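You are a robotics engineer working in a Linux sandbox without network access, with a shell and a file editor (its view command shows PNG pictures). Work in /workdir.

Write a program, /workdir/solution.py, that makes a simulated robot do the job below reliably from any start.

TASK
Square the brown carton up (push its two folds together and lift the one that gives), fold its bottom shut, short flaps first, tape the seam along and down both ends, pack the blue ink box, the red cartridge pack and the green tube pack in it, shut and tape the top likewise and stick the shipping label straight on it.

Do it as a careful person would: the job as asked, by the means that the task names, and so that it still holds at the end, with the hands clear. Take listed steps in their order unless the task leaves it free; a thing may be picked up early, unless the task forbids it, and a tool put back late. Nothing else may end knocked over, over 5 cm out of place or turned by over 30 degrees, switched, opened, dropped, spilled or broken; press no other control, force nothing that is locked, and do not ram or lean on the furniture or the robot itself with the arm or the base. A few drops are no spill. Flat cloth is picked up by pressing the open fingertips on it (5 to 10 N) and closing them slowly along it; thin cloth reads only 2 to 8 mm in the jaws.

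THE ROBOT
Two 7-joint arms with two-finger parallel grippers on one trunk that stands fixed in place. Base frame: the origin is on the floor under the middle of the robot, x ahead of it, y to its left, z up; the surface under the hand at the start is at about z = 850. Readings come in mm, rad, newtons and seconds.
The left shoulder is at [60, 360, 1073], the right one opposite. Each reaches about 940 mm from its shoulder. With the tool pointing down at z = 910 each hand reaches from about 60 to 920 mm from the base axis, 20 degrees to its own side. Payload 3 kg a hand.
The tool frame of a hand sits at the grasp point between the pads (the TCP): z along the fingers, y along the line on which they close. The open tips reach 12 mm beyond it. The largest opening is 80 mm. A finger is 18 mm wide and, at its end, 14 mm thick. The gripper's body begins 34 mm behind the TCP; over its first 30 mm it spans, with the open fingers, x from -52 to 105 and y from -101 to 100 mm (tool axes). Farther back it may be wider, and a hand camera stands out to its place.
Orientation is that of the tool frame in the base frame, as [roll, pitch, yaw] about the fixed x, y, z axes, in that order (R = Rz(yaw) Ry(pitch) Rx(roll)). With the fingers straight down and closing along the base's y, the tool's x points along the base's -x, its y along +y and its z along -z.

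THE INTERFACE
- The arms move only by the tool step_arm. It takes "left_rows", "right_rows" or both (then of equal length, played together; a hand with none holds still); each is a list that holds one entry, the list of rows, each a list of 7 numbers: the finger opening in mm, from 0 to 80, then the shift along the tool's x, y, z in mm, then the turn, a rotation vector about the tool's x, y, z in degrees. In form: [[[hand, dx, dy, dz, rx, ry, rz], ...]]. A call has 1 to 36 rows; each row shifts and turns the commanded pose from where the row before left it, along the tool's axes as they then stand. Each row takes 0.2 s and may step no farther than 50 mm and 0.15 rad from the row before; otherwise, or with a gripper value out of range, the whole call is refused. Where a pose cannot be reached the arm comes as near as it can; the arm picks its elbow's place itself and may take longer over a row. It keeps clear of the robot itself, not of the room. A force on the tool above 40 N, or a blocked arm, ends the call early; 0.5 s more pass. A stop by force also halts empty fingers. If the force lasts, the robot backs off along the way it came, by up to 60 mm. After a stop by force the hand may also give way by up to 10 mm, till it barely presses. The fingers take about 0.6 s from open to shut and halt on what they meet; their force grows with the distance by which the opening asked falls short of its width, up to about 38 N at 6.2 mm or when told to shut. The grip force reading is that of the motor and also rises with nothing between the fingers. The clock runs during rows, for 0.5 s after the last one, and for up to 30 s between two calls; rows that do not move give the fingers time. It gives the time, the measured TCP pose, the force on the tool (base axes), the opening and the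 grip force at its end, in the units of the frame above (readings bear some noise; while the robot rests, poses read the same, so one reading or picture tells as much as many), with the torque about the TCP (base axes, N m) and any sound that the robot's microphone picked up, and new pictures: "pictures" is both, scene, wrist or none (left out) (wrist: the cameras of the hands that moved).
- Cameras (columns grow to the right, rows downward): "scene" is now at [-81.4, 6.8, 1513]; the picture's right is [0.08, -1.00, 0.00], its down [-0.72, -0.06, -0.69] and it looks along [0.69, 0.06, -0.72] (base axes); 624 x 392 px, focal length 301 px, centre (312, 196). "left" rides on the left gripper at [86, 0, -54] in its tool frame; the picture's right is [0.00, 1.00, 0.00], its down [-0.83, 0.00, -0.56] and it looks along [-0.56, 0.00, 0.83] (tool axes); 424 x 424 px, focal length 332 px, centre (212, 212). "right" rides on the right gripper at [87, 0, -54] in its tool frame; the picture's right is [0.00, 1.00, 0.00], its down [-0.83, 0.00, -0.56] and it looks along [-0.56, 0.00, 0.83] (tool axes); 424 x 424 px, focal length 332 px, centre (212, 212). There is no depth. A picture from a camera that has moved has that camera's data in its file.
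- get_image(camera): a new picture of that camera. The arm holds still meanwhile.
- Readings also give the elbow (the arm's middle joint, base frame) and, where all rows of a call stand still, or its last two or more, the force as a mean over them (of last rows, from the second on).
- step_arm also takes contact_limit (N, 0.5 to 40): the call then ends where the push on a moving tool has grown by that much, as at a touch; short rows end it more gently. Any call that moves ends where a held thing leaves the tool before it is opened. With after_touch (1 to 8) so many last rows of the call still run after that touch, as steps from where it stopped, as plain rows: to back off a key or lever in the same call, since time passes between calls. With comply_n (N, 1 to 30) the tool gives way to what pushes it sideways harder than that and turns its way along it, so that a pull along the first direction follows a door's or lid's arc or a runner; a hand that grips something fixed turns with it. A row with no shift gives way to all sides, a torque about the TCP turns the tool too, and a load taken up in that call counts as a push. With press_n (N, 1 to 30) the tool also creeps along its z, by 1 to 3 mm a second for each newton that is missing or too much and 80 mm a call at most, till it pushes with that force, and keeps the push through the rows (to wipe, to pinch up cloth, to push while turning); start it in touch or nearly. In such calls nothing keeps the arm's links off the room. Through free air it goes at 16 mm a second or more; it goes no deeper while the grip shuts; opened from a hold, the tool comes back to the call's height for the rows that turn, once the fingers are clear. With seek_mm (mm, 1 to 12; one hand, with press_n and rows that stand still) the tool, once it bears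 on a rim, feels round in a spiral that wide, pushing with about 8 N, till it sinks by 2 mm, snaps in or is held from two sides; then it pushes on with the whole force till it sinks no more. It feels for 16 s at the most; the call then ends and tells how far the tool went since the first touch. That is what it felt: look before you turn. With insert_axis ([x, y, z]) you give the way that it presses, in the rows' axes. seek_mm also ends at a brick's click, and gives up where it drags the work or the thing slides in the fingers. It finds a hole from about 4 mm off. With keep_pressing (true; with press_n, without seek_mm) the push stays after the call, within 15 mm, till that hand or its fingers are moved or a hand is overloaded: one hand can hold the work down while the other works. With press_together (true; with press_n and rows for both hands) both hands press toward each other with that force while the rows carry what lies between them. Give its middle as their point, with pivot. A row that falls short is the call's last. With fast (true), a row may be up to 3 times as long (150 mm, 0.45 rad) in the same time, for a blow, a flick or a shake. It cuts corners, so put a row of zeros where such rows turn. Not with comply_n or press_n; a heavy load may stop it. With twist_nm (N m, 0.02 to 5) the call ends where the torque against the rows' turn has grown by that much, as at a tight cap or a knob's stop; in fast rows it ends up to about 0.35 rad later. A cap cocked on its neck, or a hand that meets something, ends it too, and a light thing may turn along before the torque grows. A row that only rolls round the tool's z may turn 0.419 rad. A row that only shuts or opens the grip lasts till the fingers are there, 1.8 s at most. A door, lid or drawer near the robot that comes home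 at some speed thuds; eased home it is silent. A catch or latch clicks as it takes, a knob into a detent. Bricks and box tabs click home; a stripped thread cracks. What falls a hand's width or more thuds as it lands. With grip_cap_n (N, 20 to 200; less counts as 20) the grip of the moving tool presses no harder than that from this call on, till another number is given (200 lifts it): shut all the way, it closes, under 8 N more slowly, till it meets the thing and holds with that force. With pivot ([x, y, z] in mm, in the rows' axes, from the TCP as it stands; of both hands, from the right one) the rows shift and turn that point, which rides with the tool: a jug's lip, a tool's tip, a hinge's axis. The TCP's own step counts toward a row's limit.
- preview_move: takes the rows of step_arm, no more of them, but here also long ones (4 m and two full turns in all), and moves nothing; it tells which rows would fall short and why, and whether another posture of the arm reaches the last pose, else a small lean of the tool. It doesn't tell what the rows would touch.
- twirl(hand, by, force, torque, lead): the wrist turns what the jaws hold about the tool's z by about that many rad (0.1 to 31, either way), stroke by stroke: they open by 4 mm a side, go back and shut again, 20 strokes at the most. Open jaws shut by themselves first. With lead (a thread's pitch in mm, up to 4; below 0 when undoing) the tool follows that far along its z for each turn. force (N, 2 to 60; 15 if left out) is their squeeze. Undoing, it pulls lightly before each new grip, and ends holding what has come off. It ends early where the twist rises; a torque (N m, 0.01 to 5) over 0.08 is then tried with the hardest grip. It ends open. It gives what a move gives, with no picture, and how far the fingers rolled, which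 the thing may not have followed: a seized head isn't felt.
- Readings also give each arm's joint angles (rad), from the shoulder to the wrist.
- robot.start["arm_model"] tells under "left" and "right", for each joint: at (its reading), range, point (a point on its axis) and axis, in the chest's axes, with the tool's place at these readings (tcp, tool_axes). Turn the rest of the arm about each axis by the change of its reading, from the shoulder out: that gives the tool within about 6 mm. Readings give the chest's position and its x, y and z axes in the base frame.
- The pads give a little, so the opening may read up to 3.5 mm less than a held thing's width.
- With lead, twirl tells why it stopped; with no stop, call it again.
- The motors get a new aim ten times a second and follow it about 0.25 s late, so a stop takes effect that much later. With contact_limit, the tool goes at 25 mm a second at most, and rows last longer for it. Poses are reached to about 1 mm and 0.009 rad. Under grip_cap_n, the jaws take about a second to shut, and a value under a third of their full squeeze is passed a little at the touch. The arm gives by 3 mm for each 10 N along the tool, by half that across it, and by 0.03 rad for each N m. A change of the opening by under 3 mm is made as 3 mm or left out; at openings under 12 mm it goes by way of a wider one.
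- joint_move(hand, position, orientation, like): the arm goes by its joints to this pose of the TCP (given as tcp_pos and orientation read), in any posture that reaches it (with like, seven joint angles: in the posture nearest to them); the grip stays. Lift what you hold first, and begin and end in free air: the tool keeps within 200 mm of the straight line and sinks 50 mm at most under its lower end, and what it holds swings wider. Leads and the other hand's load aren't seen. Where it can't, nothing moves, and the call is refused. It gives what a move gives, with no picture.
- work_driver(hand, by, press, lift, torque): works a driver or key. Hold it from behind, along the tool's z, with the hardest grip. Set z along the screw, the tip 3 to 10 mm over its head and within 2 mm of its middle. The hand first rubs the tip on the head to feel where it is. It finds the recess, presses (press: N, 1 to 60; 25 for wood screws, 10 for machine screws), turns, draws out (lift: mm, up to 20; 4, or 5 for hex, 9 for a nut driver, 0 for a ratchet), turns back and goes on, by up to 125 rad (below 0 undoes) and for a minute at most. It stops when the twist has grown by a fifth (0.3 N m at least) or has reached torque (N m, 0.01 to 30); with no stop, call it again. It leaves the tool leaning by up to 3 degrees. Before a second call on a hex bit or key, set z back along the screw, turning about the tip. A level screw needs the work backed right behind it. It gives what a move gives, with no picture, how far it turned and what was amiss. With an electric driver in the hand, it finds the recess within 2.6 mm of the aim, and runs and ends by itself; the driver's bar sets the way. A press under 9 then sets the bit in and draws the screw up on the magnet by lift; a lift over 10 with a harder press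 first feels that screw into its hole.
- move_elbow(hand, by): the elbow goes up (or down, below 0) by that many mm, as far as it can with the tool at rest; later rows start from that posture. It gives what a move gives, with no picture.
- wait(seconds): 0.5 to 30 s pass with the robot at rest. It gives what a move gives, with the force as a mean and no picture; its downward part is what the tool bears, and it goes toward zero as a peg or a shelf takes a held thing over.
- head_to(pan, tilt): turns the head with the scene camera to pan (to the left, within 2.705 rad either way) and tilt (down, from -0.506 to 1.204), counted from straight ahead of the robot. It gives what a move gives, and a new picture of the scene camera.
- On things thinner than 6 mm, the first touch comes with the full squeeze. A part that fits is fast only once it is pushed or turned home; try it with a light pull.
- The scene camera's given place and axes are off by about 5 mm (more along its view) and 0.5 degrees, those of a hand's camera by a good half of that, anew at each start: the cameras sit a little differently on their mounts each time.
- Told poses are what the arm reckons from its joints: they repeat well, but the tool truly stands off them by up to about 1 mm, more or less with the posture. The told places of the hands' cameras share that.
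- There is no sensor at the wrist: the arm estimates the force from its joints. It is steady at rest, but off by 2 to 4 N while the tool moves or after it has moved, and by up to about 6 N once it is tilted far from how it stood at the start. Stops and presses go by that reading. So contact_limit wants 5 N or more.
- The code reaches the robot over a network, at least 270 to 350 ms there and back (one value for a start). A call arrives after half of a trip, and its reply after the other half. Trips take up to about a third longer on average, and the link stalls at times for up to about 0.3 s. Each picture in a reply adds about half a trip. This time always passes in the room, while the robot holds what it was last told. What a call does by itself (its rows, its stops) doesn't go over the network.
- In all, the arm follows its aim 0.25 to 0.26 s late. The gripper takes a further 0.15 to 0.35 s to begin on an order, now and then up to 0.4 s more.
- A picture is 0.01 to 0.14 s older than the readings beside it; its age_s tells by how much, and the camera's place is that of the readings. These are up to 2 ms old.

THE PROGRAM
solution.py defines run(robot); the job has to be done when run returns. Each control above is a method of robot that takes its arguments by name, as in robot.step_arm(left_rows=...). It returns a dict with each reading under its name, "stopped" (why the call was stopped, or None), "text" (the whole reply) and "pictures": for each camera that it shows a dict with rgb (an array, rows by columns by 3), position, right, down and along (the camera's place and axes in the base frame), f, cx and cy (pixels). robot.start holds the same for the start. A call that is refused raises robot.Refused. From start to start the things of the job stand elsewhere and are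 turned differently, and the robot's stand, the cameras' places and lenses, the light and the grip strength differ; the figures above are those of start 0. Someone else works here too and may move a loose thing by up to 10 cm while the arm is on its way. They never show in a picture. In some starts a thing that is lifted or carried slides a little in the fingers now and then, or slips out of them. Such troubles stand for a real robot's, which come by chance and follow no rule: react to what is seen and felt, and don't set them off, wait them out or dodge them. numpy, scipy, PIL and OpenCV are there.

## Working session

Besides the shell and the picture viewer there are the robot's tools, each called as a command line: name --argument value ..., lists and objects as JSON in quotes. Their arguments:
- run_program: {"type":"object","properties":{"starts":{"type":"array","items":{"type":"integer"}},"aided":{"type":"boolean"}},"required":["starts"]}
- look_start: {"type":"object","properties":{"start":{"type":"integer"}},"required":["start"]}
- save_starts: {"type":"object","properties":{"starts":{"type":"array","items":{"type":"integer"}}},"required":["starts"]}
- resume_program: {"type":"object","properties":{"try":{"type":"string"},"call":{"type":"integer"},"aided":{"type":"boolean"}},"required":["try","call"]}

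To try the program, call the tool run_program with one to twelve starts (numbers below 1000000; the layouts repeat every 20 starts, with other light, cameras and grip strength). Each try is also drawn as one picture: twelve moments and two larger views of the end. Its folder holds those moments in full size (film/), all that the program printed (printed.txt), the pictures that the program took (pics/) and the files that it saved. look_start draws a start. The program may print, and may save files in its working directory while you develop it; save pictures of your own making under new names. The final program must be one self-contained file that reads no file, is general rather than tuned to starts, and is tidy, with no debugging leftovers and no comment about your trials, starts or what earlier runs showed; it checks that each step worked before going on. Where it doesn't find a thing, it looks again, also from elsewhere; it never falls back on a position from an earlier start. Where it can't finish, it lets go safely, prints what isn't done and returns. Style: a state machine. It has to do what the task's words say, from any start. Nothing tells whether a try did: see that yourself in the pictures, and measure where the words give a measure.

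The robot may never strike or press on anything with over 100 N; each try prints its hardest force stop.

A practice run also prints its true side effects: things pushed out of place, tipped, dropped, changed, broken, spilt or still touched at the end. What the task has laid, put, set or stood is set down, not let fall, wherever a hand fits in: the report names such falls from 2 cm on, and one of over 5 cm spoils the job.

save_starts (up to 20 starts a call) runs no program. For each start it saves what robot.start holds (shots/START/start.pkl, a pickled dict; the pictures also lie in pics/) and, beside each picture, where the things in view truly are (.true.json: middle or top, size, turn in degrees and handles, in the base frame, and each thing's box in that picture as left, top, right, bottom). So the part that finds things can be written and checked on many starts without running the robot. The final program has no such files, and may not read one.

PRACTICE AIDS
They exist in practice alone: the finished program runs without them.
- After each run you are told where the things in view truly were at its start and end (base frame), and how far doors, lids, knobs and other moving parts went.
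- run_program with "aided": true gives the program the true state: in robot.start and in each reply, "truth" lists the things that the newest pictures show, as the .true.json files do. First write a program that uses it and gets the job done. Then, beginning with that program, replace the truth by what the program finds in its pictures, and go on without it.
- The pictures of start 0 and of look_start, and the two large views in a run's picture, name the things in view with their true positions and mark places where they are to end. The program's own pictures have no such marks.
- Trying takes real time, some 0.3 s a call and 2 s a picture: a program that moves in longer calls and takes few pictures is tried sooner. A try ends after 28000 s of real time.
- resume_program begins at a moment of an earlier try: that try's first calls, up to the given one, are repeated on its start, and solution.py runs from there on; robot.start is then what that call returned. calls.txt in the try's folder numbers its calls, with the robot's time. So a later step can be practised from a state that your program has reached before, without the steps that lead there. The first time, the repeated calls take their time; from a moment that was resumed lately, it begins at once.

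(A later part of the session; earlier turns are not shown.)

```bash
cd /workdir && cat dev/p_job.py
```

```text
# --------------------------------------------------------------------------- the job

class Job:
    """A state machine: each state is a method that does one step, checks it and names the next state."""

    def __init__(self, robot):
        self.arms = Arms(robot)
        self.cameras = Cameras(self.arms)
        self.bench = Bench()
        self.rim = RIM_BOTTOM
        self.unpacked = list(PACKS)
        self.grip = self.pinch = None
        self.failures = collections.Counter()

    # ---- looking

    def survey(self, *needed):
        """Find the things on the table with the arms out of the way; turn the head for what is missing."""
        self.arms.park()
        missing = set(self.bench.things)
        for pan, tilt in ((0.0, 0.8), (0.4, 0.85), (-0.4, 0.85), (0.0, 0.6)):
            self.arms.call("head_to", pan=pan, tilt=tilt)
            view = self.cameras.look("scene")
            if self.bench.table is None:
                self.bench.table = view.table()
            for name in sorted(missing):
                pose = view.find(self.bench.things[name].shape, self.bench.things[name].yaws)
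                if pose is not None:
                    x, y, yaw = spot(pose)
                    self.bench.where[name] = on_table(x, y, wrap(yaw, 180) if name == CARTON else yaw)
                    missing.remove(name)
            if not missing & set(needed):
                return
        raise Trouble("not found: " + ", ".join(sorted(missing & set(needed))))

    def sight(self, name, stance, least=0.6):
        """Measure a thing's pose with the hand cameras, from a stance that follows it if it has moved."""
        shape = self.bench.things[name].shape
        for _ in range(4):
            guess = self.bench.where[name]
            self.travel(paths(guess, [stance]), 80)
            views = [self.cameras.look(hand) for hand in stance]
            pose = fit(views, shape, guess, 16)
            if min(view.match(shape, pose) for view in views) < least:
                self.survey(name)
                continue
            self.bench.where[name] = pose
            if close(pose, guess, 30, 15):
                return pose
        raise Trouble(f"the {name} does not show clearly")

    def travel(self, goals, opening=None):
        """Go up, across and down to the start of each path, then along it."""
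        ways = {}
        for hand, path in goals.items():
            ends = self.arms.aim[hand], path[0]
            ways[hand] = [at(z=max(end[2, 3] for end in ends) - pose[2, 3]) @ pose for pose in ends] + path
        self.arms.move(ways, opening=opening, settle=2)

    def sight_carton(self):
        if self.bench.things[CARTON] is FLAT_CARTON:
            return self.sight(CARTON, hands_looking(190, 150, 4, -15))
        return self.sight(CARTON, hands_looking(200, self.rim + 175, 10))

    # ---- squaring up

    def look_around(self):
        self.survey(*THINGS)
        return self.make_room

    def make_room(self):
        """Slide the flat carton under the fingertips till both folds are free."""
        for _ in range(3):
            start = self.sight_carton()
            goal = place_for_squaring(self.bench)
            if close(start, goal, 1, 1):
                break

            def resting(height):
                return hands_looking(105, height + 12, 0)

            self.travel(paths(start, [resting(120), resting(22)]), 16)
            self.arms.move(paths(start, [resting(5.5)]), 2)
            self.arms.move(paths(goal, [resting(5.5)]), 8, settle=1)
            self.arms.move(paths(goal, [resting(20), resting(60)]), 10)
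        return self.square_up

    def square_up(self):
        """Push the folds together, lift the upper one, stand the tube up and bend it past square."""
        flat = self.sight_carton()
        stand = place_for_standing(self.bench)

        def play(keys, count):
            keys = [key for pair in zip(keys, keys[1:]) for key in steps(*pair, count)]
            self.arms.move({hand: [blend(flat, stand, key[0]) @ hands_at_folds(*key[1:])[hand] for key in keys]
                            for hand in HANDS}, settle=1)

        self.travel(paths(flat, [hands_at_folds(lift, squeeze=-8) for lift in (110, 55)]), 16)
        self.arms.move(paths(flat, [hands_at_folds(squeeze=-7)]), 5, contact_limit=15)
        self.arms.move(paths(flat, [hands_at_folds()]), 3)
        play(OPENING_KEYS, 5)
        play(STANDING_KEYS, 10)
        self.arms.move({hand: [at(0, 20 * SIDE[hand], 170) @ self.arms.aim[hand]] for hand in HANDS})
        self.bench.things[CARTON] = carton_thing(RIM_BOTTOM)
        self.bench.where[CARTON] = stand @ rz(43)
        return self.set_for_taping

    def set_for_taping(self):
        """Lift the carton between both hands to where it can be shut and taped."""
        start = self.sight_carton()
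        goal = place_for_taping(self.bench, self.rim)
        if not close(start, goal, 1, 1):
            self.travel(paths(start, [hands_at_flanks(self.rim, 125, 155), hands_at_flanks(self.rim, 110)]), 80)
            self.arms.move(paths(start, [hands_at_flanks(self.rim, 90), hands_at_flanks(self.rim, 76)]), 4)
            self.arms.move({hand: [blend(start, goal, share) @ hands_at_flanks(self.rim, 76, 3)[hand]
                                   for share in np.linspace(0, 1, 14)] for hand in HANDS}, 15)
            self.arms.move(paths(goal, [hands_at_flanks(self.rim, 76), hands_at_flanks(self.rim, 90)]), 4)
            self.arms.move(paths(goal, [hands_at_flanks(self.rim, 130, 155)]))
            self.bench.where[CARTON] = goal
        return self.shut

    # ---- shutting and taping

    def creases(self):
        return self.bench.where[CARTON] @ at(z=self.rim)

    def work(self, stances, step=40.0, **options):
        self.arms.move(paths(self.creases(), stances), step, **options)

    def shut(self):
        """Fold the short flaps in and the long ones over them; the left hand stays on the seam."""
        self.arms.park()
        self.sight_carton()
        self.travel(paths(self.creases(), [{**at_far_flap(128, 124, 12), **at_near_flap(138, 104)}]))
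        self.work([{**at_far_flap(128, 62, 12), **at_near_flap(138, 58)}], 15)
        self.work([{**at_far_flap(*on_flap(END, 62 + 4 * share, 90 * share), 12 - 12 * share),
                    **at_near_flap(*on_flap(END, 58, min(112 * share, 93), 5 - 3.4 * share))}
                   for share in np.linspace(0, 1, 18)], 7)
        probe(3)    # DBG
        start = -14 if self.rim == RIM_BOTTOM else -49
        out, height = on_flap(FLANK, FLAP, start)[0] + 5, on_flap(FLANK, 50, start)[1] + 5
        withdrawals = {RIGHT: [at_near_flap(65, 19), at_near_flap(135, 49), at_near_flap(135, 74, -170)],
                       LEFT: [at_far_flap(45, height) for height in (30, 60, 114)] + [at_long_flap(LEFT, out + 25, 110)]}
        for hand in (RIGHT, LEFT):
            self.work(withdrawals[hand] + [at_long_flap(hand, out + 20, 75), at_long_flap(hand, out, height)])
            self.work([at_long_flap(hand, *on_flap(FLANK, 50, angle)) for angle in np.linspace(start, 90, 18)]
                      + [at_long_flap(hand, 26.6, -1)], 7)
        self.work([at_long_flap(LEFT, 28, 15), at_long_flap(LEFT, 60, 70), astride_seam(45, 85)], 25, opening=50)
        self.work([astride_seam(42, 50)] + [astride_seam(*on_flap(FLANK, 52, angle)) for angle in steps(42, 90, 8)]
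                  + [astride_seam(25, -1)], 7)
        self.work([at_long_flap(RIGHT, 26.6, 15), at_long_flap(RIGHT, 70, 50)], 20)
        self.bench.things[CARTON] = carton_thing(self.rim, 90, 90)
        self.sight(CARTON, {RIGHT: hands_looking(220, self.rim + 110, 15, 20)[RIGHT]}, 0.5)
        return self.take_gun

    def take_gun(self):
        self.arms.park([RIGHT])
        gun = self.sight(GUN, {RIGHT: at(30, 0, 140) @ DOWN})
        self.grip = grip_on_gun(self.bench)
        self.arms.move({RIGHT: [at(z=32) @ gun @ self.grip]}, opening=50)
        self.arms.move({RIGHT: [gun @ self.grip]}, 5, settle=1, contact_limit=15)
        self.arms.grip(RIGHT, 0)
        if not 17 < self.arms.gap(RIGHT) < 26:
            raise Trouble("the tape gun's handle is not in the fingers")
        self.arms.move({RIGHT: [at(z=height) @ gun @ self.grip for height in (10, 25, 50, 120)]})
        return self.tape

    def roll(self, keys, step=5.0):
        way = [key for a, b in zip(keys, keys[1:]) for key in steps(a, b, 1 + int(abs(a[2] - b[2]) // 4))]
        self.work([{RIGHT: gun_at(*key) @ self.grip} for key in [keys[0]] + way], step)

    def tape(self):
        """Run the gun up the far end, along the seam and down the near end, and cut the tape off there."""
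        self.work([{RIGHT: gun_at(100, 45, 0, -170) @ self.grip}], 30, settle=2)
        for c in ("scene", RIGHT): self.cameras.look(c)    # DBG
        self.work([{RIGHT: gun_at(140, 35, 10) @ self.grip}], 30, settle=2)
        for c in ("scene", RIGHT, LEFT): self.cameras.look(c)    # DBG
        self.roll([(138, -50, 16)], 20)
        self.arms.heard = ""
        self.roll([(117, -50, 16), (117, 0, 12), (110, 9, 5), (10, 10, 5)])
        self.work([astride_seam(25, 20), astride_seam(40, 50, -100), astride_seam(150, 60, -100),
                   at_long_flap(LEFT, 100, 50, -10, 55), at_long_flap(LEFT, 58, 15, -10, 55)], 25)
        self.work([at_long_flap(LEFT, 58, 0, -10, 55)], 3, opening=80)
        self.roll([(10, 10, 5), (-40, 10, -20), (-105, 10, -45), (-118, 8, -48), (-122, 0, -48), (-119, -10, -48),
                   (-119, -50, -48)])
        self.roll([(-119, -50, tilt) for tilt in (-45, -42, -40, -38, -38)] + [(-145, -50, -38)])
        self.roll([(-145, -50, -38), (-150, 60, -15)], 25)
        self.work([at_long_flap(LEFT, 58, 20, -10, 55), at_long_flap(LEFT, 150, 120, -10, 55)])
        return self.return_gun

    def return_gun(self):
        rest = self.bench.where[GUN] @ self.grip
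        self.arms.move({RIGHT: [self.creases() @ gun_at(0, 60, 0, -190) @ self.grip, at(z=130) @ rest, at(z=25) @ rest]})
        self.arms.move({RIGHT: [rest]}, 4, settle=1)
        self.arms.grip(RIGHT, 50)
        self.arms.park()
        return self.inspect_seam

    def inspect_seam(self):
        self.sight_carton()
        self.cameras.look("scene")    # DBG
        return self.turn_over if self.rim == RIM_BOTTOM else self.peel_label

    # ---- packing

    def turn_over(self):
        start = self.bench.where[CARTON]
        goal = place_for_packing(self.bench)

        def play(keys, count, step=40.0):
            keys = [key for pair in zip(keys, keys[1:]) for key in steps(*pair, count)]
            self.arms.move({hand: [blend(start, goal, key[0]) @ hands_turning(*key[1:])[hand] for key in keys]
                            for hand in HANDS}, step)

        self.travel(paths(start, [hands_turning(115, 150, 0, 45), hands_turning(90, 0, 0, 45)]), 80)
        self.arms.move(paths(start, [hands_turning(74, 0, 0, 45)]), 3)
        play([(0, 74, 0, 0, 45), (0, 74, 117, 0, 60), (1, 74, 117, 60, 90), (1, 74, 117, 120, 90),
              (1, 74, 117, 180, 112), (1, 74, 8, 180, 112)], 11)
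        play([(1, 74, 8, 180, 112), (1, 74, -3, 180, 112), (1, 90, -3, 180, 112), (1, 120, 150, 180, 112)], 4)
        self.rim = RIM_TOP
        self.bench.things[CARTON], self.bench.where[CARTON] = carton_thing(RIM_TOP), goal
        self.arms.park()
        return self.spread_flaps

    def spread_flaps(self):
        """Bend the long flaps outward, out of the packing hand's way."""
        self.sight_carton()
        self.work([within_long_flaps(90, 130), within_long_flaps(62, 100)])
        self.work([within_long_flaps(62, 60)]
                  + [within_long_flaps(*on_flap(FLANK, 60, -angle, -HALF_BOARD)) for angle in range(0, 73, 6)], 8)
        self.work([within_long_flaps(115, 50), within_long_flaps(115, 130)], 20)
        self.bench.things[CARTON] = SPREAD_CARTON
        self.sight_carton()
        self.arms.park()
        return self.take_pack

    def take_pack(self):
        name = self.unpacked[0]
        width = PACKS[name][1]
        place = self.bench.where[name]
        grip = on_pack(name, self.sight(name, {LEFT: inv(place) @ at(z=95) @ on_pack(name, place) @ ry(-8)}, 0.1))
        opening = cheapest((width + 22, width + 14, width + 8), lambda gap: -gap,
                           lambda gap: self.bench.crowding(hand_points(grip, gap), 6, name))
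        self.arms.move({LEFT: [at(z=30) @ grip]}, opening=opening, settle=1)
        self.arms.move({LEFT: [grip]}, 5, settle=1, contact_limit=15)
        self.arms.grip(LEFT, 0)
        if abs(self.arms.gap(LEFT) - width + 1) > 4:
            raise Trouble(f"the {name} is not in the fingers")
        self.arms.move({LEFT: [at(z=height) @ grip for height in (10, 30, 230)]})
        return self.stow_pack

    def stow_pack(self):
        """The blue box goes across the far end, the red pack in the middle and the green one on that."""
        name = self.unpacked[0]
        along, height, roll = {BLUE: (22, 53, 22), RED: (0, 34, 0), GREEN: (0, 60, 0)}[name]
        self.work([in_carton(along, 260, roll)], settle=1)
        self.work([in_carton(along, height + 15, roll)], 10)
        self.work([in_carton(along, height, roll)], 4, settle=1)
        self.arms.grip(LEFT, PACKS[name][1] + 10)
        if name == BLUE:
            self.work([in_carton(along, 100, roll), in_carton(-2, 90)], 10)
            self.arms.grip(LEFT, 0)
            self.work([in_carton(-2, 45)], 8)
            for opening in (20, 35, 50, 65, 80):
                self.work([in_carton(-2, 45)], opening=opening)
            along = roll = 0
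        self.work([in_carton(along, 260, roll)], 15, settle=2)
        self.cameras.look(LEFT)
        self.unpacked.pop(0)
        del self.bench.things[name], self.bench.where[name]
        if self.unpacked:
            return self.take_pack
        self.arms.park()
        return self.set_for_taping

    # ---- the label

    def peel_label(self):
        """Lift the label's free end with the lower finger, pinch it and peel the label off its feeder."""
        place = self.bench.where[LABEL]
        x, y, _ = spot(place)
        far = np.hypot(x - 60, y + 360) > 740
        view = on_table(x, y, bearing((x - 60, y + 360))) @ (at(-60, 0, 205) @ lean(0, 15) if far else at(0, 0, 205) @ DOWN)
        label = self.sight(LABEL, {RIGHT: inv(place) @ view}, 0.5)
        yaw, side, joints = grip_on_label(self.arms, label)
        log('  label grip', yaw, side, np.round(joints, 2).tolist())    # DBG
        self.pinch = yaw, side

        def pose(x, z):
            return label @ at(x, 0, z) @ pinching(40, *self.pinch)

        self.arms.rise([RIGHT], 1130)
        self.arms.swing(RIGHT, pose(-52, 180), joints)
        self.arms.move({RIGHT: [pose(-52, 63)]}, 30, opening=40)
        self.arms.move({RIGHT: [pose(-19, 61), pose(-19, 75)]}, 5, settle=2)
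        self.cameras.look(RIGHT)    # DBG
        self.arms.grip(RIGHT, 0)
        self.arms.move({RIGHT: [pose(-14, 96), pose(8, 140)]}, 4)
        self.arms.move({RIGHT: [pose(8, 210)]}, 10, settle=2)
        self.cameras.look(RIGHT)    # DBG
        return self.stick_label

    def stick_label(self):
        """Set the hanging edge on the carton, lay the label down from it, let go and press it on."""
        def pose(angle, radius=75.0):
            return at(50 - radius * cos(angle), -25, HALF_BOARD + radius * sin(angle)) @ pinching(45, *self.pinch)

        self.work([{RIGHT: pose(60, 130)}], 25, settle=2)
        for c in ("scene", RIGHT): self.cameras.look(c)    # DBG
        self.work([{RIGHT: pose(59, 85)}], 15)
        self.work([{RIGHT: pose(angle)} for angle in (59, 59, 59, 52, 45, 38, 30, 22, 15, 8, 2)], 4, settle=2)
        normal = np.array([sin(45), 0, cos(45)])
        self.work([{RIGHT: at(*8 * normal) @ pose(2)}], 3, opening=16, settle=4)
        self.work([{RIGHT: at(*up * normal) @ pose(2) @ at(z=-back)} for up, back in ((5, 12), (2, 30), (2, 60))], 3)
        self.arms.park()
        return self.press_label

    def press_label(self):
        def pose(along, height):
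            return {RIGHT: at(along, -25, height + 12) @ DOWN}

        self.travel(paths(self.creases(), [pose(0, 130)]), 80)
        self.cameras.look(RIGHT)
        for along in (31, -7, -45):
            self.work([pose(along, 25)], opening=24)
            self.work([pose(along, 6), pose(along, 3), pose(along, 0), pose(along, 0)], 4)
            self.work([pose(along, 25)], 8)
        self.travel(paths(self.creases(), [pose(0, 130)]), 80)
        self.cameras.look(RIGHT)
        self.arms.park()
        return None

    def run(self, state):
        while state:
            state = state()


def run(robot):
    job = Job(robot)
    job.run(job.look_around)
```

```bash
cd /workdir && cat dev/p_vis.py dev/p_things.py
```

```text
# --------------------------------------------------------------------------- vision

TABLE_HUE = np.array([-0.18, -0.24])    # log(red / green), log(blue / green)
FINGERTIPS = np.array([0.0, 29.2, 100.6])    # in a hand camera's axes
PAD_SPAN = 76.0


class View:
    """A picture, sorted into colours, in which the outlines of known shapes are fitted.

    A shape is a list of layers, each a colour and the convex parts that show in it.
    """

    def __init__(self, picture, cast=(0.0, 0.0), offset=(0.0, 0.0, 0.0)):
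        self.axes = np.array([picture["right"], picture["down"], picture["along"]], float)
        self.eye = np.array(picture["position"], float) + offset @ self.axes
        self.focal = picture["f"]
        self.middle = np.array([picture["cx"], picture["cy"]]) - 0.5
        rgb = cv2.GaussianBlur(np.asarray(picture["rgb"], np.float32), (0, 0), 0.7)
        logs = np.log(rgb + 6)
        self.hue = logs[..., [0, 2]] - logs[..., [1]] - np.float32(cast)
        self.light = rgb.max(axis=2)
        r, b = self.hue[..., 0], self.hue[..., 1]
        lit = self.light > 16
        self.masks = {
            "table": lit & (r < -0.05) & (r > -0.42) & (b < -0.03) & (b > -0.5),
            "card": lit & (r > 0.02) & (r < 0.72) & (b < -0.24) & (r - b > 0.42),
            "gun": lit & (r > 0.5) & (b < -0.06) & (r + b > 0.3),
            "red": lit & (r > 0.45) & (b > -0.06),
            "green": lit & (r < -0.4) & (b < -0.35),
            "blue": lit & (r < -0.2) & (b > 0.12) & (b - r > 0.5),
        }
        coloured = np.any(list(self.masks.values()), axis=0)
        self.masks["tape"] = self.masks["card"] & (r - b > 0.95)
        ground = self.masks["table"].astype(np.float32)
        overall = ((ground * self.light).sum() + 120) / (ground.sum() + 1)
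        level = (cv2.blur(ground * self.light, (101, 101)) + 0.1 * overall) / (cv2.blur(ground, (101, 101)) + 0.1)
        self.masks["white"] = ~coloured & (self.light > level)
        for printed in ("red", "green", "blue", "white"):
            solid = cv2.morphologyEx(self.masks[printed].astype(np.uint8), cv2.MORPH_CLOSE, np.ones((7, 7)))
            self.masks[printed] = cv2.morphologyEx(solid, cv2.MORPH_OPEN, np.ones((3, 3))) > 0
        self.masks["dark"] = ~self.masks["white"] & (~coloured | (self.light < 0.55 * level))
        self.weights = {}

    def cast(self):
        """How far this camera's colours are off, judged by the table top."""
        ground = self.hue[self.masks["table"] & (self.light > 60)]
        return np.median(ground, axis=0) - TABLE_HUE if len(ground) > 15000 else None

    def offset(self):
        """How far a hand camera sits off its told place, judged by the open fingertips."""
        zoom, top, width = 3, 275, 130
        tips = []
        for half in (self.light[top:, :width], self.light[top:, :-width - 1:-1]):
            shade = np.sqrt(cv2.resize(half, None, fx=zoom, fy=zoom, interpolation=cv2.INTER_CUBIC).clip(0, 130))
            down, inward = np.gradient(cv2.GaussianBlur(shade, (0, 0), zoom))
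            front = np.roll(cv2.blur(-down, (20 * zoom, 1)), 20 * zoom, axis=1).clip(0)
            pad = np.roll(cv2.blur(inward, (1, 10 * zoom)), -26 * zoom, axis=0).clip(0)
            tips.append(np.array(np.unravel_index(np.argmax(front * pad), shade.shape)) / zoom)
        (row_a, in_a), (row_b, in_b) = tips
        seen = np.array([(in_a - in_b) / 2, top + (row_a + row_b) / 2 - self.middle[1], self.focal])
        offset = FINGERTIPS - seen * PAD_SPAN / (self.light.shape[1] - in_a - in_b)
        return offset if abs(row_a - row_b) < 8 and np.abs(offset).max() < 12 else None

    def pixels(self, points):
        seen = (np.asarray(points, float) - self.eye) @ self.axes.T
        return self.middle + self.focal * seen[..., :2] / np.maximum(seen[..., 2:], 5.0)

    def point(self, pixel, z):
        ray = np.append((np.asarray(pixel) - self.middle) / self.focal, 1.0) @ self.axes
        return self.eye + ray * (z - self.eye[2]) / min(ray[2], -1e-3)

    def outline(self, parts, pose):
        canvas = np.zeros(self.light.shape, np.uint8)
        for part in parts:
            corners = np.round(self.pixels(placed(pose, part)) * 16).astype(np.int32)
            cv2.fillConvexPoly(canvas, cv2.convexHull(corners), 1, shift=4)
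        return canvas

    def weight(self, colour):
        """1 where the colour shows, -1 on the background, about 0 on what may stand in front."""
        if colour not in self.weights:
            other = np.where(self.masks["table"] | self.masks["card"] | (colour in ("white", "dark")), -1.0, -0.1)
            if colour in ("red", "green", "blue", "dark"):
                other[self.masks["white"]] = 0.3    # print and glare
            self.weights[colour] = np.where(self.masks[colour], 1.0, other).astype(np.float32)
        return self.weights[colour]

    def score(self, shape, pose):
        total = 0.0
        for colour, parts in shape:
            area = self.outline(parts, pose)
            total += cv2.mean(self.weight(colour), area)[0] * cv2.countNonZero(area)
        return total

    def share(self, colour, parts, pose):
        """The share of the parts' outline that has the colour."""
        area = self.outline(parts, pose) > 0
        return float(self.masks[colour][area].mean()) if area.sum() > 5 else 0.0

    def match(self, shape, pose):
        """From -1 to 1: how well the shape shows at the pose."""
        area = sum(cv2.countNonZero(self.outline(parts, pose)) for _, parts in shape)
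        return self.score(shape, pose) / max(area, 50)

    def table(self):
        """The corners of the table top, as far as it shows."""
        ground = cv2.morphologyEx(self.masks["table"].astype(np.uint8), cv2.MORPH_OPEN, np.ones((7, 7)))
        patches, _ = cv2.findContours(ground, cv2.RETR_EXTERNAL, cv2.CHAIN_APPROX_SIMPLE)
        if not patches:
            raise Trouble("the table is not in sight")
        largest = max(map(cv2.contourArea, patches))
        corners = cv2.convexHull(np.vstack([p for p in patches if cv2.contourArea(p) > 0.01 * largest]))
        return np.array([self.point(corner, TABLE)[:2] for corner in corners[:, 0]], np.float32)

    def find(self, shape, yaws):
        """The best pose of the shape anywhere on the table, or None."""
        colour, parts = shape[0]
        middle = np.mean([part.mean(axis=0) for part in parts], axis=0)
        blobs = cv2.morphologyEx(self.masks[colour].astype(np.uint8), cv2.MORPH_OPEN, np.ones((2, 2)))
        _, _, stats, centres = cv2.connectedComponentsWithStats(blobs)
        table = self.table()
        found = []
        for area, centre in zip(stats[1:, cv2.CC_STAT_AREA], centres[1:]):
            x, y, _ = self.point(centre, TABLE + middle[2])
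            seeds = [on_table(x, y, yaw) @ at(-middle[0], -middle[1]) for yaw in yaws]
            expected = cv2.countNonZero(self.outline(parts, seeds[0]))
            if 0.15 * expected < area < 2.5 * expected and inside(table, (x, y)) > -40:
                found += [fit([self], shape, seed, 16, 2) for seed in seeds]
        found = [pose for pose in found if inside(table, pose[:, 3]) > -40]
        if not found:
            return None
        pose = fit([self], shape, max(found, key=lambda p: self.match(shape, p)), 2)
        return pose if self.match(shape, pose) > 0.3 else None


def fit(views, shape, pose, first=8.0, last=0.25, free=(0, 1, 5)):
    """Nudge the pose till the shape fits best.

    free names the ways it may go: 0 to 2 shift it along its own axes, 3 to 5 turn it about them.
    """
    def value(p):
        return sum(view.score(shape, p) for view in views)

    size = max(np.linalg.norm(part, axis=1).max() for _, parts in shape for part in parts)
    moves = sorted((m for m in itertools.product((-1, 0, 1), repeat=len(free)) if any(m)), key=np.count_nonzero)
    best, step = value(pose), first
    while step >= last:
        for move in moves:
            nudge = np.zeros(6)
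            nudge[list(free)] = step * np.array(move)
            a, b, c = nudge[3:] * 75 / size
            trial = pose @ at(*nudge[:3]) @ rx(a) @ ry(b) @ rz(c)
            worth = value(trial)
            if worth > best:
                best, pose = worth, trial
                moves.insert(0, moves.pop(moves.index(move)))
                break
        else:
            step /= 2
    return pose


# --------------------------------------------------------------------------- the things of the job

# shape: what the cameras see.  solids: the room it takes, each as x, y, half length, half width,
# corner radius and height.  yaws: the turns from which a search starts.
Thing = collections.namedtuple("Thing", "shape solids yaws")

CARTON, GUN, LABEL, LEAFLET = "carton", "tape gun", "shipping label", "leaflet"
BLUE, RED, GREEN = "blue ink box", "red cartridge pack", "green tube pack"
PACKS = {BLUE: (128, 44, 44), RED: (95, 55, 34), GREEN: (105, 52, 26)}

END, FLANK = 111.6, 76.6        # from the carton's middle to the creases of its short and long flaps
HALF_BOARD = 1.6
FLAP = 76.0
RIM_BOTTOM, RIM_TOP = 182.0, 107.6      # height of the upper creases, bottom up and top up


def pack_thing(name):
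    length, width, height = PACKS[name]
    box = block((-length / 2, length / 2), (-width / 2, width / 2), (0, height))
    return Thing([(name.split()[0], [box])], [(0, 0, length / 2, width / 2, 0, height)], (0, 45, 90, 135))


def carton_thing(rim, long_flaps=0.0, short_flaps=0.0):
    """The squared carton, x along its seam; the upper flaps lean inward by the given angles."""
    board = (-HALF_BOARD, HALF_BOARD)
    parts = [block((-END, END), (-FLANK, FLANK), (0,))] if rim == RIM_TOP else []
    for turn in (0, 90, 180, 270):
        out, half, top, angle = (FLANK, END, rim, long_flaps) if turn % 180 else (END, FLANK, rim - 4, short_flaps)
        crease = rz(turn) @ at(out, 0, top)
        parts.append(placed(crease, block(board, (-half, half), (-top, 0))))
        parts.append(placed(crease @ ry(-angle), block(board, (3 - half, half - 3), (0, FLAP))))
    return Thing([("card", parts)], [(0, 0, END, FLANK - FLAP * sin(min(long_flaps, 0)), HALF_BOARD, rim + FLAP)], (0, 45, 90, 135))


FLAT_CARTON = Thing([("card", [block((-129, 129), (-182, 182), (3, 10)), block((-50, 50), (-186, 186), (2, 10))])],
                    [(0, 0, 129, 186, 0, 12)], (-45, 0, 45, 90))

SPREAD_CARTON = carton_thing(RIM_TOP, -34)

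THINGS = {
    CARTON: FLAT_CARTON,
    # x from the handle toward the roller
    GUN: Thing([("gun", [block((-60, 67), (-11, 11), (13, 45)), drum(125, 25, 38, (58,))])],
               [(4, 0, 64, 11, 0, 45), (126, 25, 0, 0, 55, 58), (212, -22, 36, 24, 0, 58)], range(0, 360, 45)),
    # on its feeder, x from the free end inward
    LABEL: Thing([("white", [block((-57, 57), (-38, 38), (75,))]), ("dark", [block((-28, 85), (-54, 54), (0, 72))])],
                 [(26, 0, 59, 60, 0, 75), (0, 0, 57, 38, 0, 75)], range(0, 360, 45)),
    # x from its foot backward
    LEAFLET: Thing([("white", [placed(ry(27), block((0,), (-210, 210), (0, 297)))])],
                   [(97 + back, 0, 97, 210, 0, top) for back, top in ((0, 70), (30, 130), (60, 265))], (-40, 0, 40)),
    **{name: pack_thing(name) for name in PACKS},
}
```

```bash
cd /workdir && cat dev/p_plan.py dev/dbg.py dev/build.py dev/lg.sh dev/tv.py dev/py.sh dev/mont.py
```

```text
# --------------------------------------------------------------------------- room on the table

def nearness(thing, pose, points, wanted):
    """0 if the points keep the wanted distance from the thing; the nearer they come, the more."""
    local = placed(inv(pose), points)
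    total = 0.0
    for x, y, half_x, half_y, radius, top in thing.solids:
        over = np.abs(local[:, :2] - (x, y)) - (half_x, half_y)
        beside = np.hypot(*over.clip(0).T) + np.maximum(*over.T).clip(max=0) - radius
        total += max(0.0, wanted - np.maximum(beside, 3 * (local[:, 2] - top)).min()) ** 2
    return total


class Bench:
    """What is known of the table and of the things on it."""

    def __init__(self):
        self.things = dict(THINGS)
        self.where = {}
        self.table = None

    def crowding(self, points, wanted, but=CARTON):
        return sum(nearness(self.things[name], pose, points, wanted) for name, pose in self.where.items() if name != but)

    def overhang(self, points, wanted):
        return sum(max(0.0, wanted - inside(self.table, point)) ** 2 for point in points)

    def hardship(self, place, stances, load, opening=80.0):
        """How badly a place suits the hands' stances and a load, all given in the place's own frame."""
        poses = [(hand, place @ pose) for stance in stances for hand, pose in stance.items()]
        points = np.vstack([hand_points(pose, opening) for _, pose in poses] + [placed(place, load)])
        return self.crowding(points, 20) + 0.3 * sum(strain(*pose) ** 2 for pose in poses)


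def cheapest(options, bound, extra):
    """The option with the least sum of two costs; the second is reckoned only where it can matter."""
    best, least = None, np.inf
    for option in sorted(options, key=bound):
        if bound(option) >= least:
            break
        total = bound(option) + extra(option)
        if total < least:
            best, least = option, total
    return best


def spots(xs, ys, yaws):
    return [np.array(option, float) for option in itertools.product(xs, ys, yaws)]


def place_for_squaring(bench):
    """Where to slide the flat carton so that both folds can be got at."""
    start = bench.where[CARTON]
    sheet = cloud((-129, 129), (-186, 186), (5, 5))[::2]
    stances = [hands_at_folds(squeeze=-8)]

    def effort(shift):
        x, _, yaw = spot(start) + shift
        return (150 * shift.any() + np.linalg.norm(shift * (1, 1, 3))
                + 0.1 * max(0, abs(x - 550) - 80) ** 2 + max(0, abs(yaw) - 20) ** 2)

    def trouble(shift):
        place = on_table(*spot(start) + shift)
        swept = np.vstack([placed(blend(start, place, share), sheet) for share in steps(0, 1, 3)])
        return (bench.hardship(place, stances, sheet[:0], 16) + 3 * bench.crowding(swept, 6)
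                + bench.overhang(placed(place, [(-50, -186, 0), (-50, 186, 0)]), 15))

    shifts = spots(range(-120, 121, 10), range(-100, 101, 10), range(-48, 49, 4))
    return on_table(*spot(start) + cheapest(shifts, effort, trouble))


def place_for_standing(bench):
    """Where to stand the opened carton on its end, its two folds to the left and right."""
    stances = [hands_at_folds(*key[1:]) for key in STANDING_KEYS[-3:]]
    tube = np.vstack([cloud((-170, 170), (-60, 60), (0, 258)), cloud((-110, 110), (-135, 135), (0, 50))])
    return on_table(*cheapest(
        spots(range(420, 681, 10), range(-160, 81, 10), (-15, 0, 15)),
        lambda s: np.linalg.norm((s - (520, -20, 0)) * (1, 1, 3)),
        lambda s: bench.hardship(on_table(*s), stances, tube, 16) + bench.overhang([s], 130)))


def place_for_taping(bench, rim):
    """Where both arms get round the carton, and the gun gets behind it."""
    now = bench.where[CARTON]
    stances = [hands_at_flanks(rim, 92)]
    load = np.vstack([cloud((-END, END), (-FLANK, FLANK), (0, 50)), cloud((200, 215), (-30, 30), (rim - 60, rim + 120))])

    def discomfort(option):
        near = max(0.0, 530 - option[0])
        return 0.02 * np.sum(((option - (550, -30 + 0.6 * near, -10 - 0.2 * near)) * (1, 1, 6)) ** 2)

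    def trouble(option):
        place = on_table(*option)
        return (bench.hardship(place, stances, load) + 100 * (not close(place, now, 1, 1))
                + bench.overhang(placed(place, block((-END, END), (-FLANK, FLANK), (0,))), 5))

    options = spots(range(420, 681, 10), range(-140, 81, 10), range(-30, 11, 5)) + [spot(now)]
    return on_table(*cheapest(options, discomfort, trouble))


def place_for_packing(bench):
    """Where to set the carton down top up, so that the left hand still gets at each pack."""
    now = spot(bench.where[CARTON])
    grips = np.vstack([hand_points(on_pack(name, bench.where[name])) for name in PACKS])
    stances = [hands_turning(90, 0, 180, 112)]
    load = cloud((-END, END + 30), (-FLANK, FLANK), (0, 25))

    def trouble(option):
        place = on_table(*option)
        return (nearness(SPREAD_CARTON, place, grips, 20) + bench.hardship(place, stances, load)
                + bench.overhang(placed(place, block((-END, END), (-FLANK, FLANK), (0,))), 5))

    options = spots(range(460, 681, 10), range(-180, 81, 10), range(-30, 31, 5)) + [now]
    return on_table(*cheapest(options, lambda s: 60 * any(s != now) + np.linalg.norm((s - now) * (1, 1, 3)), trouble))


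def grip_on_gun(bench):
    """The deepest grip on the handle, near the roll, for which the hand has room."""
    def grip(option):
        return at(option[0], 0, option[1]) @ DOWN

    return grip(cheapest(list(itertools.product((35, 45), (32, 38, 44))), lambda option: 5 * option[1] - option[0],
                         lambda option: 10 * bench.crowding(hand_points(bench.where[GUN] @ grip(option), 50), 6, GUN)))


def grip_on_label(arms, label):
    """The yaw, the camera's side and the arm's posture with which the label's end can best be pinched."""
    best, most = None, -np.inf
    for yaw, side, wrist in itertools.product((0, 15, -15, 30, -30, 45, -45), (1, -1), (2.3, 0.0, -2.3)):
        joints, slack = [0.4, 0.1, -0.6, 2.4, wrist, 0.5, -0.7], 0.3
        for x, z in ((-19, 60), (8, 140), (-52, 160)):
            joints, room = arms.posture(RIGHT, label @ at(x, 0, z) @ pinching(40, yaw, side), joints)
            slack = min(slack, room)
        worth = slack - abs(yaw) / 250 + 0.05 * side
        if slack > 0 and worth > most:
            best, most = (yaw, side, joints), worth
    if best is None:
        raise Trouble("the label is out of reach")
    return best




# ======================= DEV ONLY
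import pickle, base64, zlib, traceback, time
from PIL import Image
np.set_printoptions(precision=1, suppress=True, linewidth=200)
_log = open('log.txt', 'a', buffering=1)
def log(*a): print(*a, file=_log)
class Spy:
    def __init__(s, r): s.r = r; s.start = r.start; s.Refused = r.Refused; s.n = 0; s.truth = {}; s.last = r.start
    def __getattr__(s, name):
        def f(**k):
            if name == 'step_arm' and PROBE and not k.pop('_p', 0):
                n = max(len(v[0]) for a, v in k.items() if a.endswith('_rows'))
                for i in range(0, n, PROBE):
                    o = f(**{a: [v[0][i:i+PROBE]] if a.endswith('_rows') else v for a, v in k.items()}, _p=1)
                    p = s.get_image(camera='scene'); log(f'  #{s.n} P{i}/{n}', true_spot(s, CARTON, 0), tstate(p), *(np.round(o[h+'_force']).astype(int) for h in HANDS))
                    if o['stopped'] or 'short by' in o['text']: break
                return o
            o = getattr(s.r, name)(**k); s.n += 1; s.last = o
            for t in o.get('truth') or []: s.truth[t['name']] = t
            for l in o['text'].split('\n'):
                if not l.startswith(('clock','left_','right_','chest','head pan','left joints allow','right joints allow','taken','stopped: None')) and l.strip(): log(f'  #{s.n} T', l[:170])
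            if name in('step_arm','joint_move'):
                hs = [h for h in HANDS if h+'_rows' in k or k.get('hand') == h]
                log(f'  #{s.n} m', ' | '.join(f"{h[0]}{np.array(o[h+'_tcp_pos'])} F{np.array(o[h+'_force'])} g{o[h+'_finger_gap']}" for h in hs))
                log(f'  #{s.n} q', ' | '.join(f"{h[0]}{np.round(o[h+'_joint angles'],2).tolist()}" for h in hs))
            for c, p in (o.get('pictures') or {}).items():
                if name == 'get_image':
                    Image.fromarray(p['rgb']).save(f'c{s.n:03d}{c[0]}.png'); pickle.dump(dict(p, truth=o.get('truth')), open(f'c{s.n:03d}{c[0]}.pkl', 'wb'))
            return o
        return f
def tstate(o):
    s = ''
    for t in o.get('truth') or []:
        n = t['name']
        if 'now' in t: s += ''.join(w[0] for w in n.split()[2:]) + f"={t['now']:.0f} " if abs(t['now']) > .5 else ''
    return s
def true_spot(spy, name, flat):
    T = spy.truth
    try:
        if name == CARTON:
            b = T['brown carton back wall']; l = T['brown carton left wall']
            if flat:
                d = np.array(l['centre'][:2]) - b['pivot'][:2]; ey = d/np.linalg.norm(d)
                return np.r_[(np.array(l['centre'][:2])-110*ey+b['pivot'][:2]+185*ey+b['centre'][:2]+75*ey)/3, np.degrees(np.arctan2(-d[0], d[1]))]
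            r = T['brown carton right wall']; return np.r_[np.add(l['centre'][:2], r['centre'][:2])/2, wrap(bearing(np.subtract(l['centre'], r['centre'])), 180)]
        if name == GUN: g = T['red tape gun']; return np.r_[g['handles'][0][:2], g['yaw']]
        return np.r_[T[name]['centre'][:2], T[name]['yaw'] + (90 if name == LABEL else 0)]
    except KeyError: return None
def instrument(job, spy):
    def wrapm(name):
        f = getattr(Job, name)
        def g(self, *a, **k):
            top = name in STATE_NAMES
            if top:
                log(f'{name.upper()} #{spy.n} t{spy.last.get("clock",0):.0f}')
                st = {k_: v for k_, v in self.__dict__.items() if k_ not in ('arms', 'cameras', 'bench') and not callable(v)}
                pickle.dump((name, spy.n, st, self.arms.aim, self.arms.opening, self.cameras.casts, self.cameras.offsets, {n: tuple(t) for n, t in self.bench.things.items()}, self.bench.where, self.bench.table), open(f'st{spy.n:03d}.st', 'wb'))
                if name == STOP_AT[0]:
                    STOP_AT[1] -= 1
                    if STOP_AT[1] <= 0: raise SystemExit
            try: r = f(self, *a, **k)
            except Trouble as e:
                if top: log('TROUBLE', name, str(e)[:150]); spy.get_image(camera='scene'); log('  S', tstate(spy.last))
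                raise
            if name == 'sight':
                t = true_spot(spy, a[0], self.bench.things[CARTON].solids[0][-1] < 20); e = ''
                if t is not None: e = spot(r) - t; e[2] = wrap(e[2], 180)
                log(f'  #{spy.n} sight', a[0], spot(r), 'err', e, tstate(spy.last) if a[0] == CARTON else '')
            return r
        g.__name__ = name; g.__doc__ = f.__doc__; setattr(Job, name, g)
    for n in STATE_NAMES + ['sight']: wrapm(n)
    for n in [n for n in globals() if n.startswith('place_for')]:
        def mk(f, n=n):
            def g(*a):
                t = time.time(); r = f(*a); log('  ', n, spot(r), f'{time.time()-t:.1f}s'); return r
            return g
        globals()[n] = mk(globals()[n])
def run(robot):
    global SPY
    SPY = spy = Spy(robot); job = Job(spy); instrument(job, spy); first = 'look_around'
    if RESUME:
        first, spy.n, st, job.arms.aim, job.arms.opening, job.cameras.casts, job.cameras.offsets, th, job.bench.where, job.bench.table = pickle.loads(zlib.decompress(base64.b64decode(RESUME)))
        job.__dict__.update(st); job.bench.things = {n: THINGS[n] if n != CARTON or t[1][0][-1] < 20 else Thing(*t) for n, t in th.items()}
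    try: job.run(getattr(job, first))
    except (SystemExit, Trouble): pass
    except Exception: log(traceback.format_exc()[-700:])
    log(f'END #{spy.n} t{spy.last.get("clock",0):.0f}')
    

def probe(n):
    global PROBE
    PROBE = n
PROBE = 0
#!/usr/bin/env python3
"""build.py [final] [stop=state:n] [resume=RUN:CALL]"""
import sys,re,glob,zlib,base64,py_compile
a=dict((x.split('=')+[''])[:2] for x in sys.argv[1:])
src=''.join(open(f'/workdir/dev/p_{m}.py').read() for m in('geo','vis','things','arm','moves','plan','job'))
if 'final' in a: src=re.sub(r'.*# DBG\n','',src)
else:
    job=src[src.index('class Job'):]
    defs=set(re.findall(r'    def (\w+)\(self\):',job)); names=sorted(n for n in defs if re.search(r'(self|job)\.'+n+r'\b(?!\()',job))
    st=(a.get('stop','-')+':1').split(':'); res=''
    if 'resume' in a:
        r,c=a['resume'].split(':'); res=base64.b64encode(zlib.compress(open(glob.glob(f'/workdir/runs/{r}/st{int(c):03d}.st')[0],'rb').read())).decode()
    src+=open('/workdir/dev/dbg.py').read()+f'STATE_NAMES={names}\nSTOP_AT=[{st[0]!r},{st[1]}]\nRESUME={res!r}\nQUIET=True\n'
open('/workdir/solution.py','w').write(src); py_compile.compile('/workdir/solution.py',doraise=True); print(len(src.split('\n')),'lines')
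#!/bin/bash
# lg.sh [run-glob|-] [grep -E pattern]  (default: latest run number, all starts, no move lines)
cd /workdir/runs; g=$1; if [ -z "$g" -o "$g" = "-" ]; then g="$(ls | sort | tail -1 | cut -c1-3)_*"; fi
for d in $(ls -dv $g); do echo "== $d"; if [ -n "$2" ]; then grep -E "$2" $d/log.txt; else grep -v -E '#[0-9]+ [mq] ' $d/log.txt; fi | sed 's/  */ /g; s/\[ /[/g; s/ \]/]/g; s/\. /  /g; s/  */ /g'; done
import time,pickle,glob,os
from lay import L,things
for f in('p_geo','p_vis','p_things'):
    if os.path.exists(f'/workdir/dev/{f}.py'): exec(open(f'/workdir/dev/{f}.py').read())
from vt import load,show
np.set_printoptions(precision=1,suppress=True,linewidth=170)
def draw(p,shape,pose,sc=1,col=(255,255,0)):
    v=View(p); im=cv2.resize((255*(p['rgb']/255.)**.7).astype(np.uint8),None,fx=sc,fy=sc,interpolation=cv2.INTER_CUBIC)
    for _,parts in shape:
        for part in parts: cv2.polylines(im,[cv2.convexHull(np.round(((v.pixels(placed(pose,part))+.5)*sc-.5)*16).astype(np.int32))],True,col,1,cv2.LINE_AA,4)
    return im
def classes(v):
    o=np.zeros(v.light.shape+(3,),np.uint8)
    for k,c in dict(table=(0,90,60),card=(180,130,80),tape=(255,160,0),gun=(255,60,0),red=(200,0,120),green=(0,255,0),blue=(0,80,255),white=(255,255,255)).items(): o[v.masks[k]]=c
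    return o
def err(pose,true,period=360):
    e=spot(inv(on_table(*true))@pose); e[2]=wrap(e[2],period); return e
def stat(n,E):
    E=np.array(E); print(f'{n:14s} n={len(E)} mean',E.mean(0),'sd',E.std(0),'max',np.abs(E[:,:3]).max(0),'min',np.round(E[:,3:].min(0),2))
CAMP=np.array([86.5,0,-54.]); CAMR=np.column_stack([[0,1,0],[-.826,0,-.5635],[-.5635,0,.826]])
def tool(p):
    A=np.column_stack([p['right'],p['down'],p['along']]); R=Rotation.from_matrix(A@CAMR.T).as_matrix(); T=np.eye(4); T[:3,:3]=R; T[:3,3]=p['position']-R@CAMP; return T
_C={}
def V(k,n,cal=True):
    cam='s' if n=='scene' else 'l' if n in('flatl','blue','red','green','parkl') else 'r'
    if (k,cam) not in _C:
        ns=dict(s=['scene'],l=['parkl','flatl','blue'],r=['parkr','flatr','gun'])[cam]; vs=[View(load(L[k]['dir']+f'/{m}.pkl')) for m in ns]
        _C[k,cam]=(vs[0].cast(),np.zeros(3) if cam=='s' else np.median([o for o in(v.offset() for v in vs) if o is not None],axis=0))
    return View(load(L[k]['dir']+f'/{n}.pkl'),_C[k,cam][0],_C[k,cam][1]*cal)
KS=[k for k in L if os.path.exists(L[k]['dir']+'/flatl.pkl')]
def RV(run,name):
    """calibrated view of a run's picture"""
    d=glob.glob(f'/workdir/runs/{run}')[0]; st=pickle.load(open(sorted(glob.glob(d+'/st*.st'))[-1],'rb')); c=dict(l='left',r='right',s='scene')[name[-1]]
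    p=load(f'{d}/c{int(name[:-1]):03d}{name[-1]}.pkl'); v=View(p,np.median(st[5][c] or [(0,0)],axis=0),np.median(st[6][c] or [(0,0,0)],axis=0)); v.p=p; return v
def dv(v,shape=(),pose=None,sc=1,col=(255,255,0)):
    im=cv2.resize((255*(v.p['rgb']/255.)**.8).astype(np.uint8),None,fx=sc,fy=sc,interpolation=cv2.INTER_CUBIC)
    for _,parts in shape:
        for part in parts: cv2.polylines(im,[cv2.convexHull(np.round(((v.pixels(placed(pose,part))+.5)*sc-.5)*16).astype(np.int32))],True,col,1,cv2.LINE_AA,4)
    return im
#!/bin/bash
# run a script from stdin/file with tv.py loaded
cd /workdir/dev; (echo "import sys; sys.path.insert(0,'/workdir/dev'); exec(open('/workdir/dev/tv.py').read())"; cat "$@") > /tmp/_run.py; python3 /tmp/_run.py
#!/usr/bin/env python3
import sys
from PIL import Image, ImageDraw
a=sys.argv[1:]; cols=int(a[0]); sc=float(a[1]); fs=a[2:]
ims=[]
for f in fs:
    crop=None
    if ':' in f: f,c=f.split(':'); crop=tuple(map(int,c.split(',')))
    i=Image.open(f).convert('RGB')
    if crop: i=i.crop(crop)
    i=i.resize((int(i.width*sc),int(i.height*sc)),Image.LANCZOS); ImageDraw.Draw(i).text((3,3),f.split('/')[-1],fill=(255,255,0)); ims.append(i)
w=max(i.width for i in ims); h=max(i.height for i in ims)
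o=Image.new('RGB',(w*cols,h*((len(ims)+cols-1)//cols)))
for k,i in enumerate(ims): o.paste(i,(w*(k%cols),h*(k//cols)))
o.save('/tmp/m.png'); print(o.size)
```

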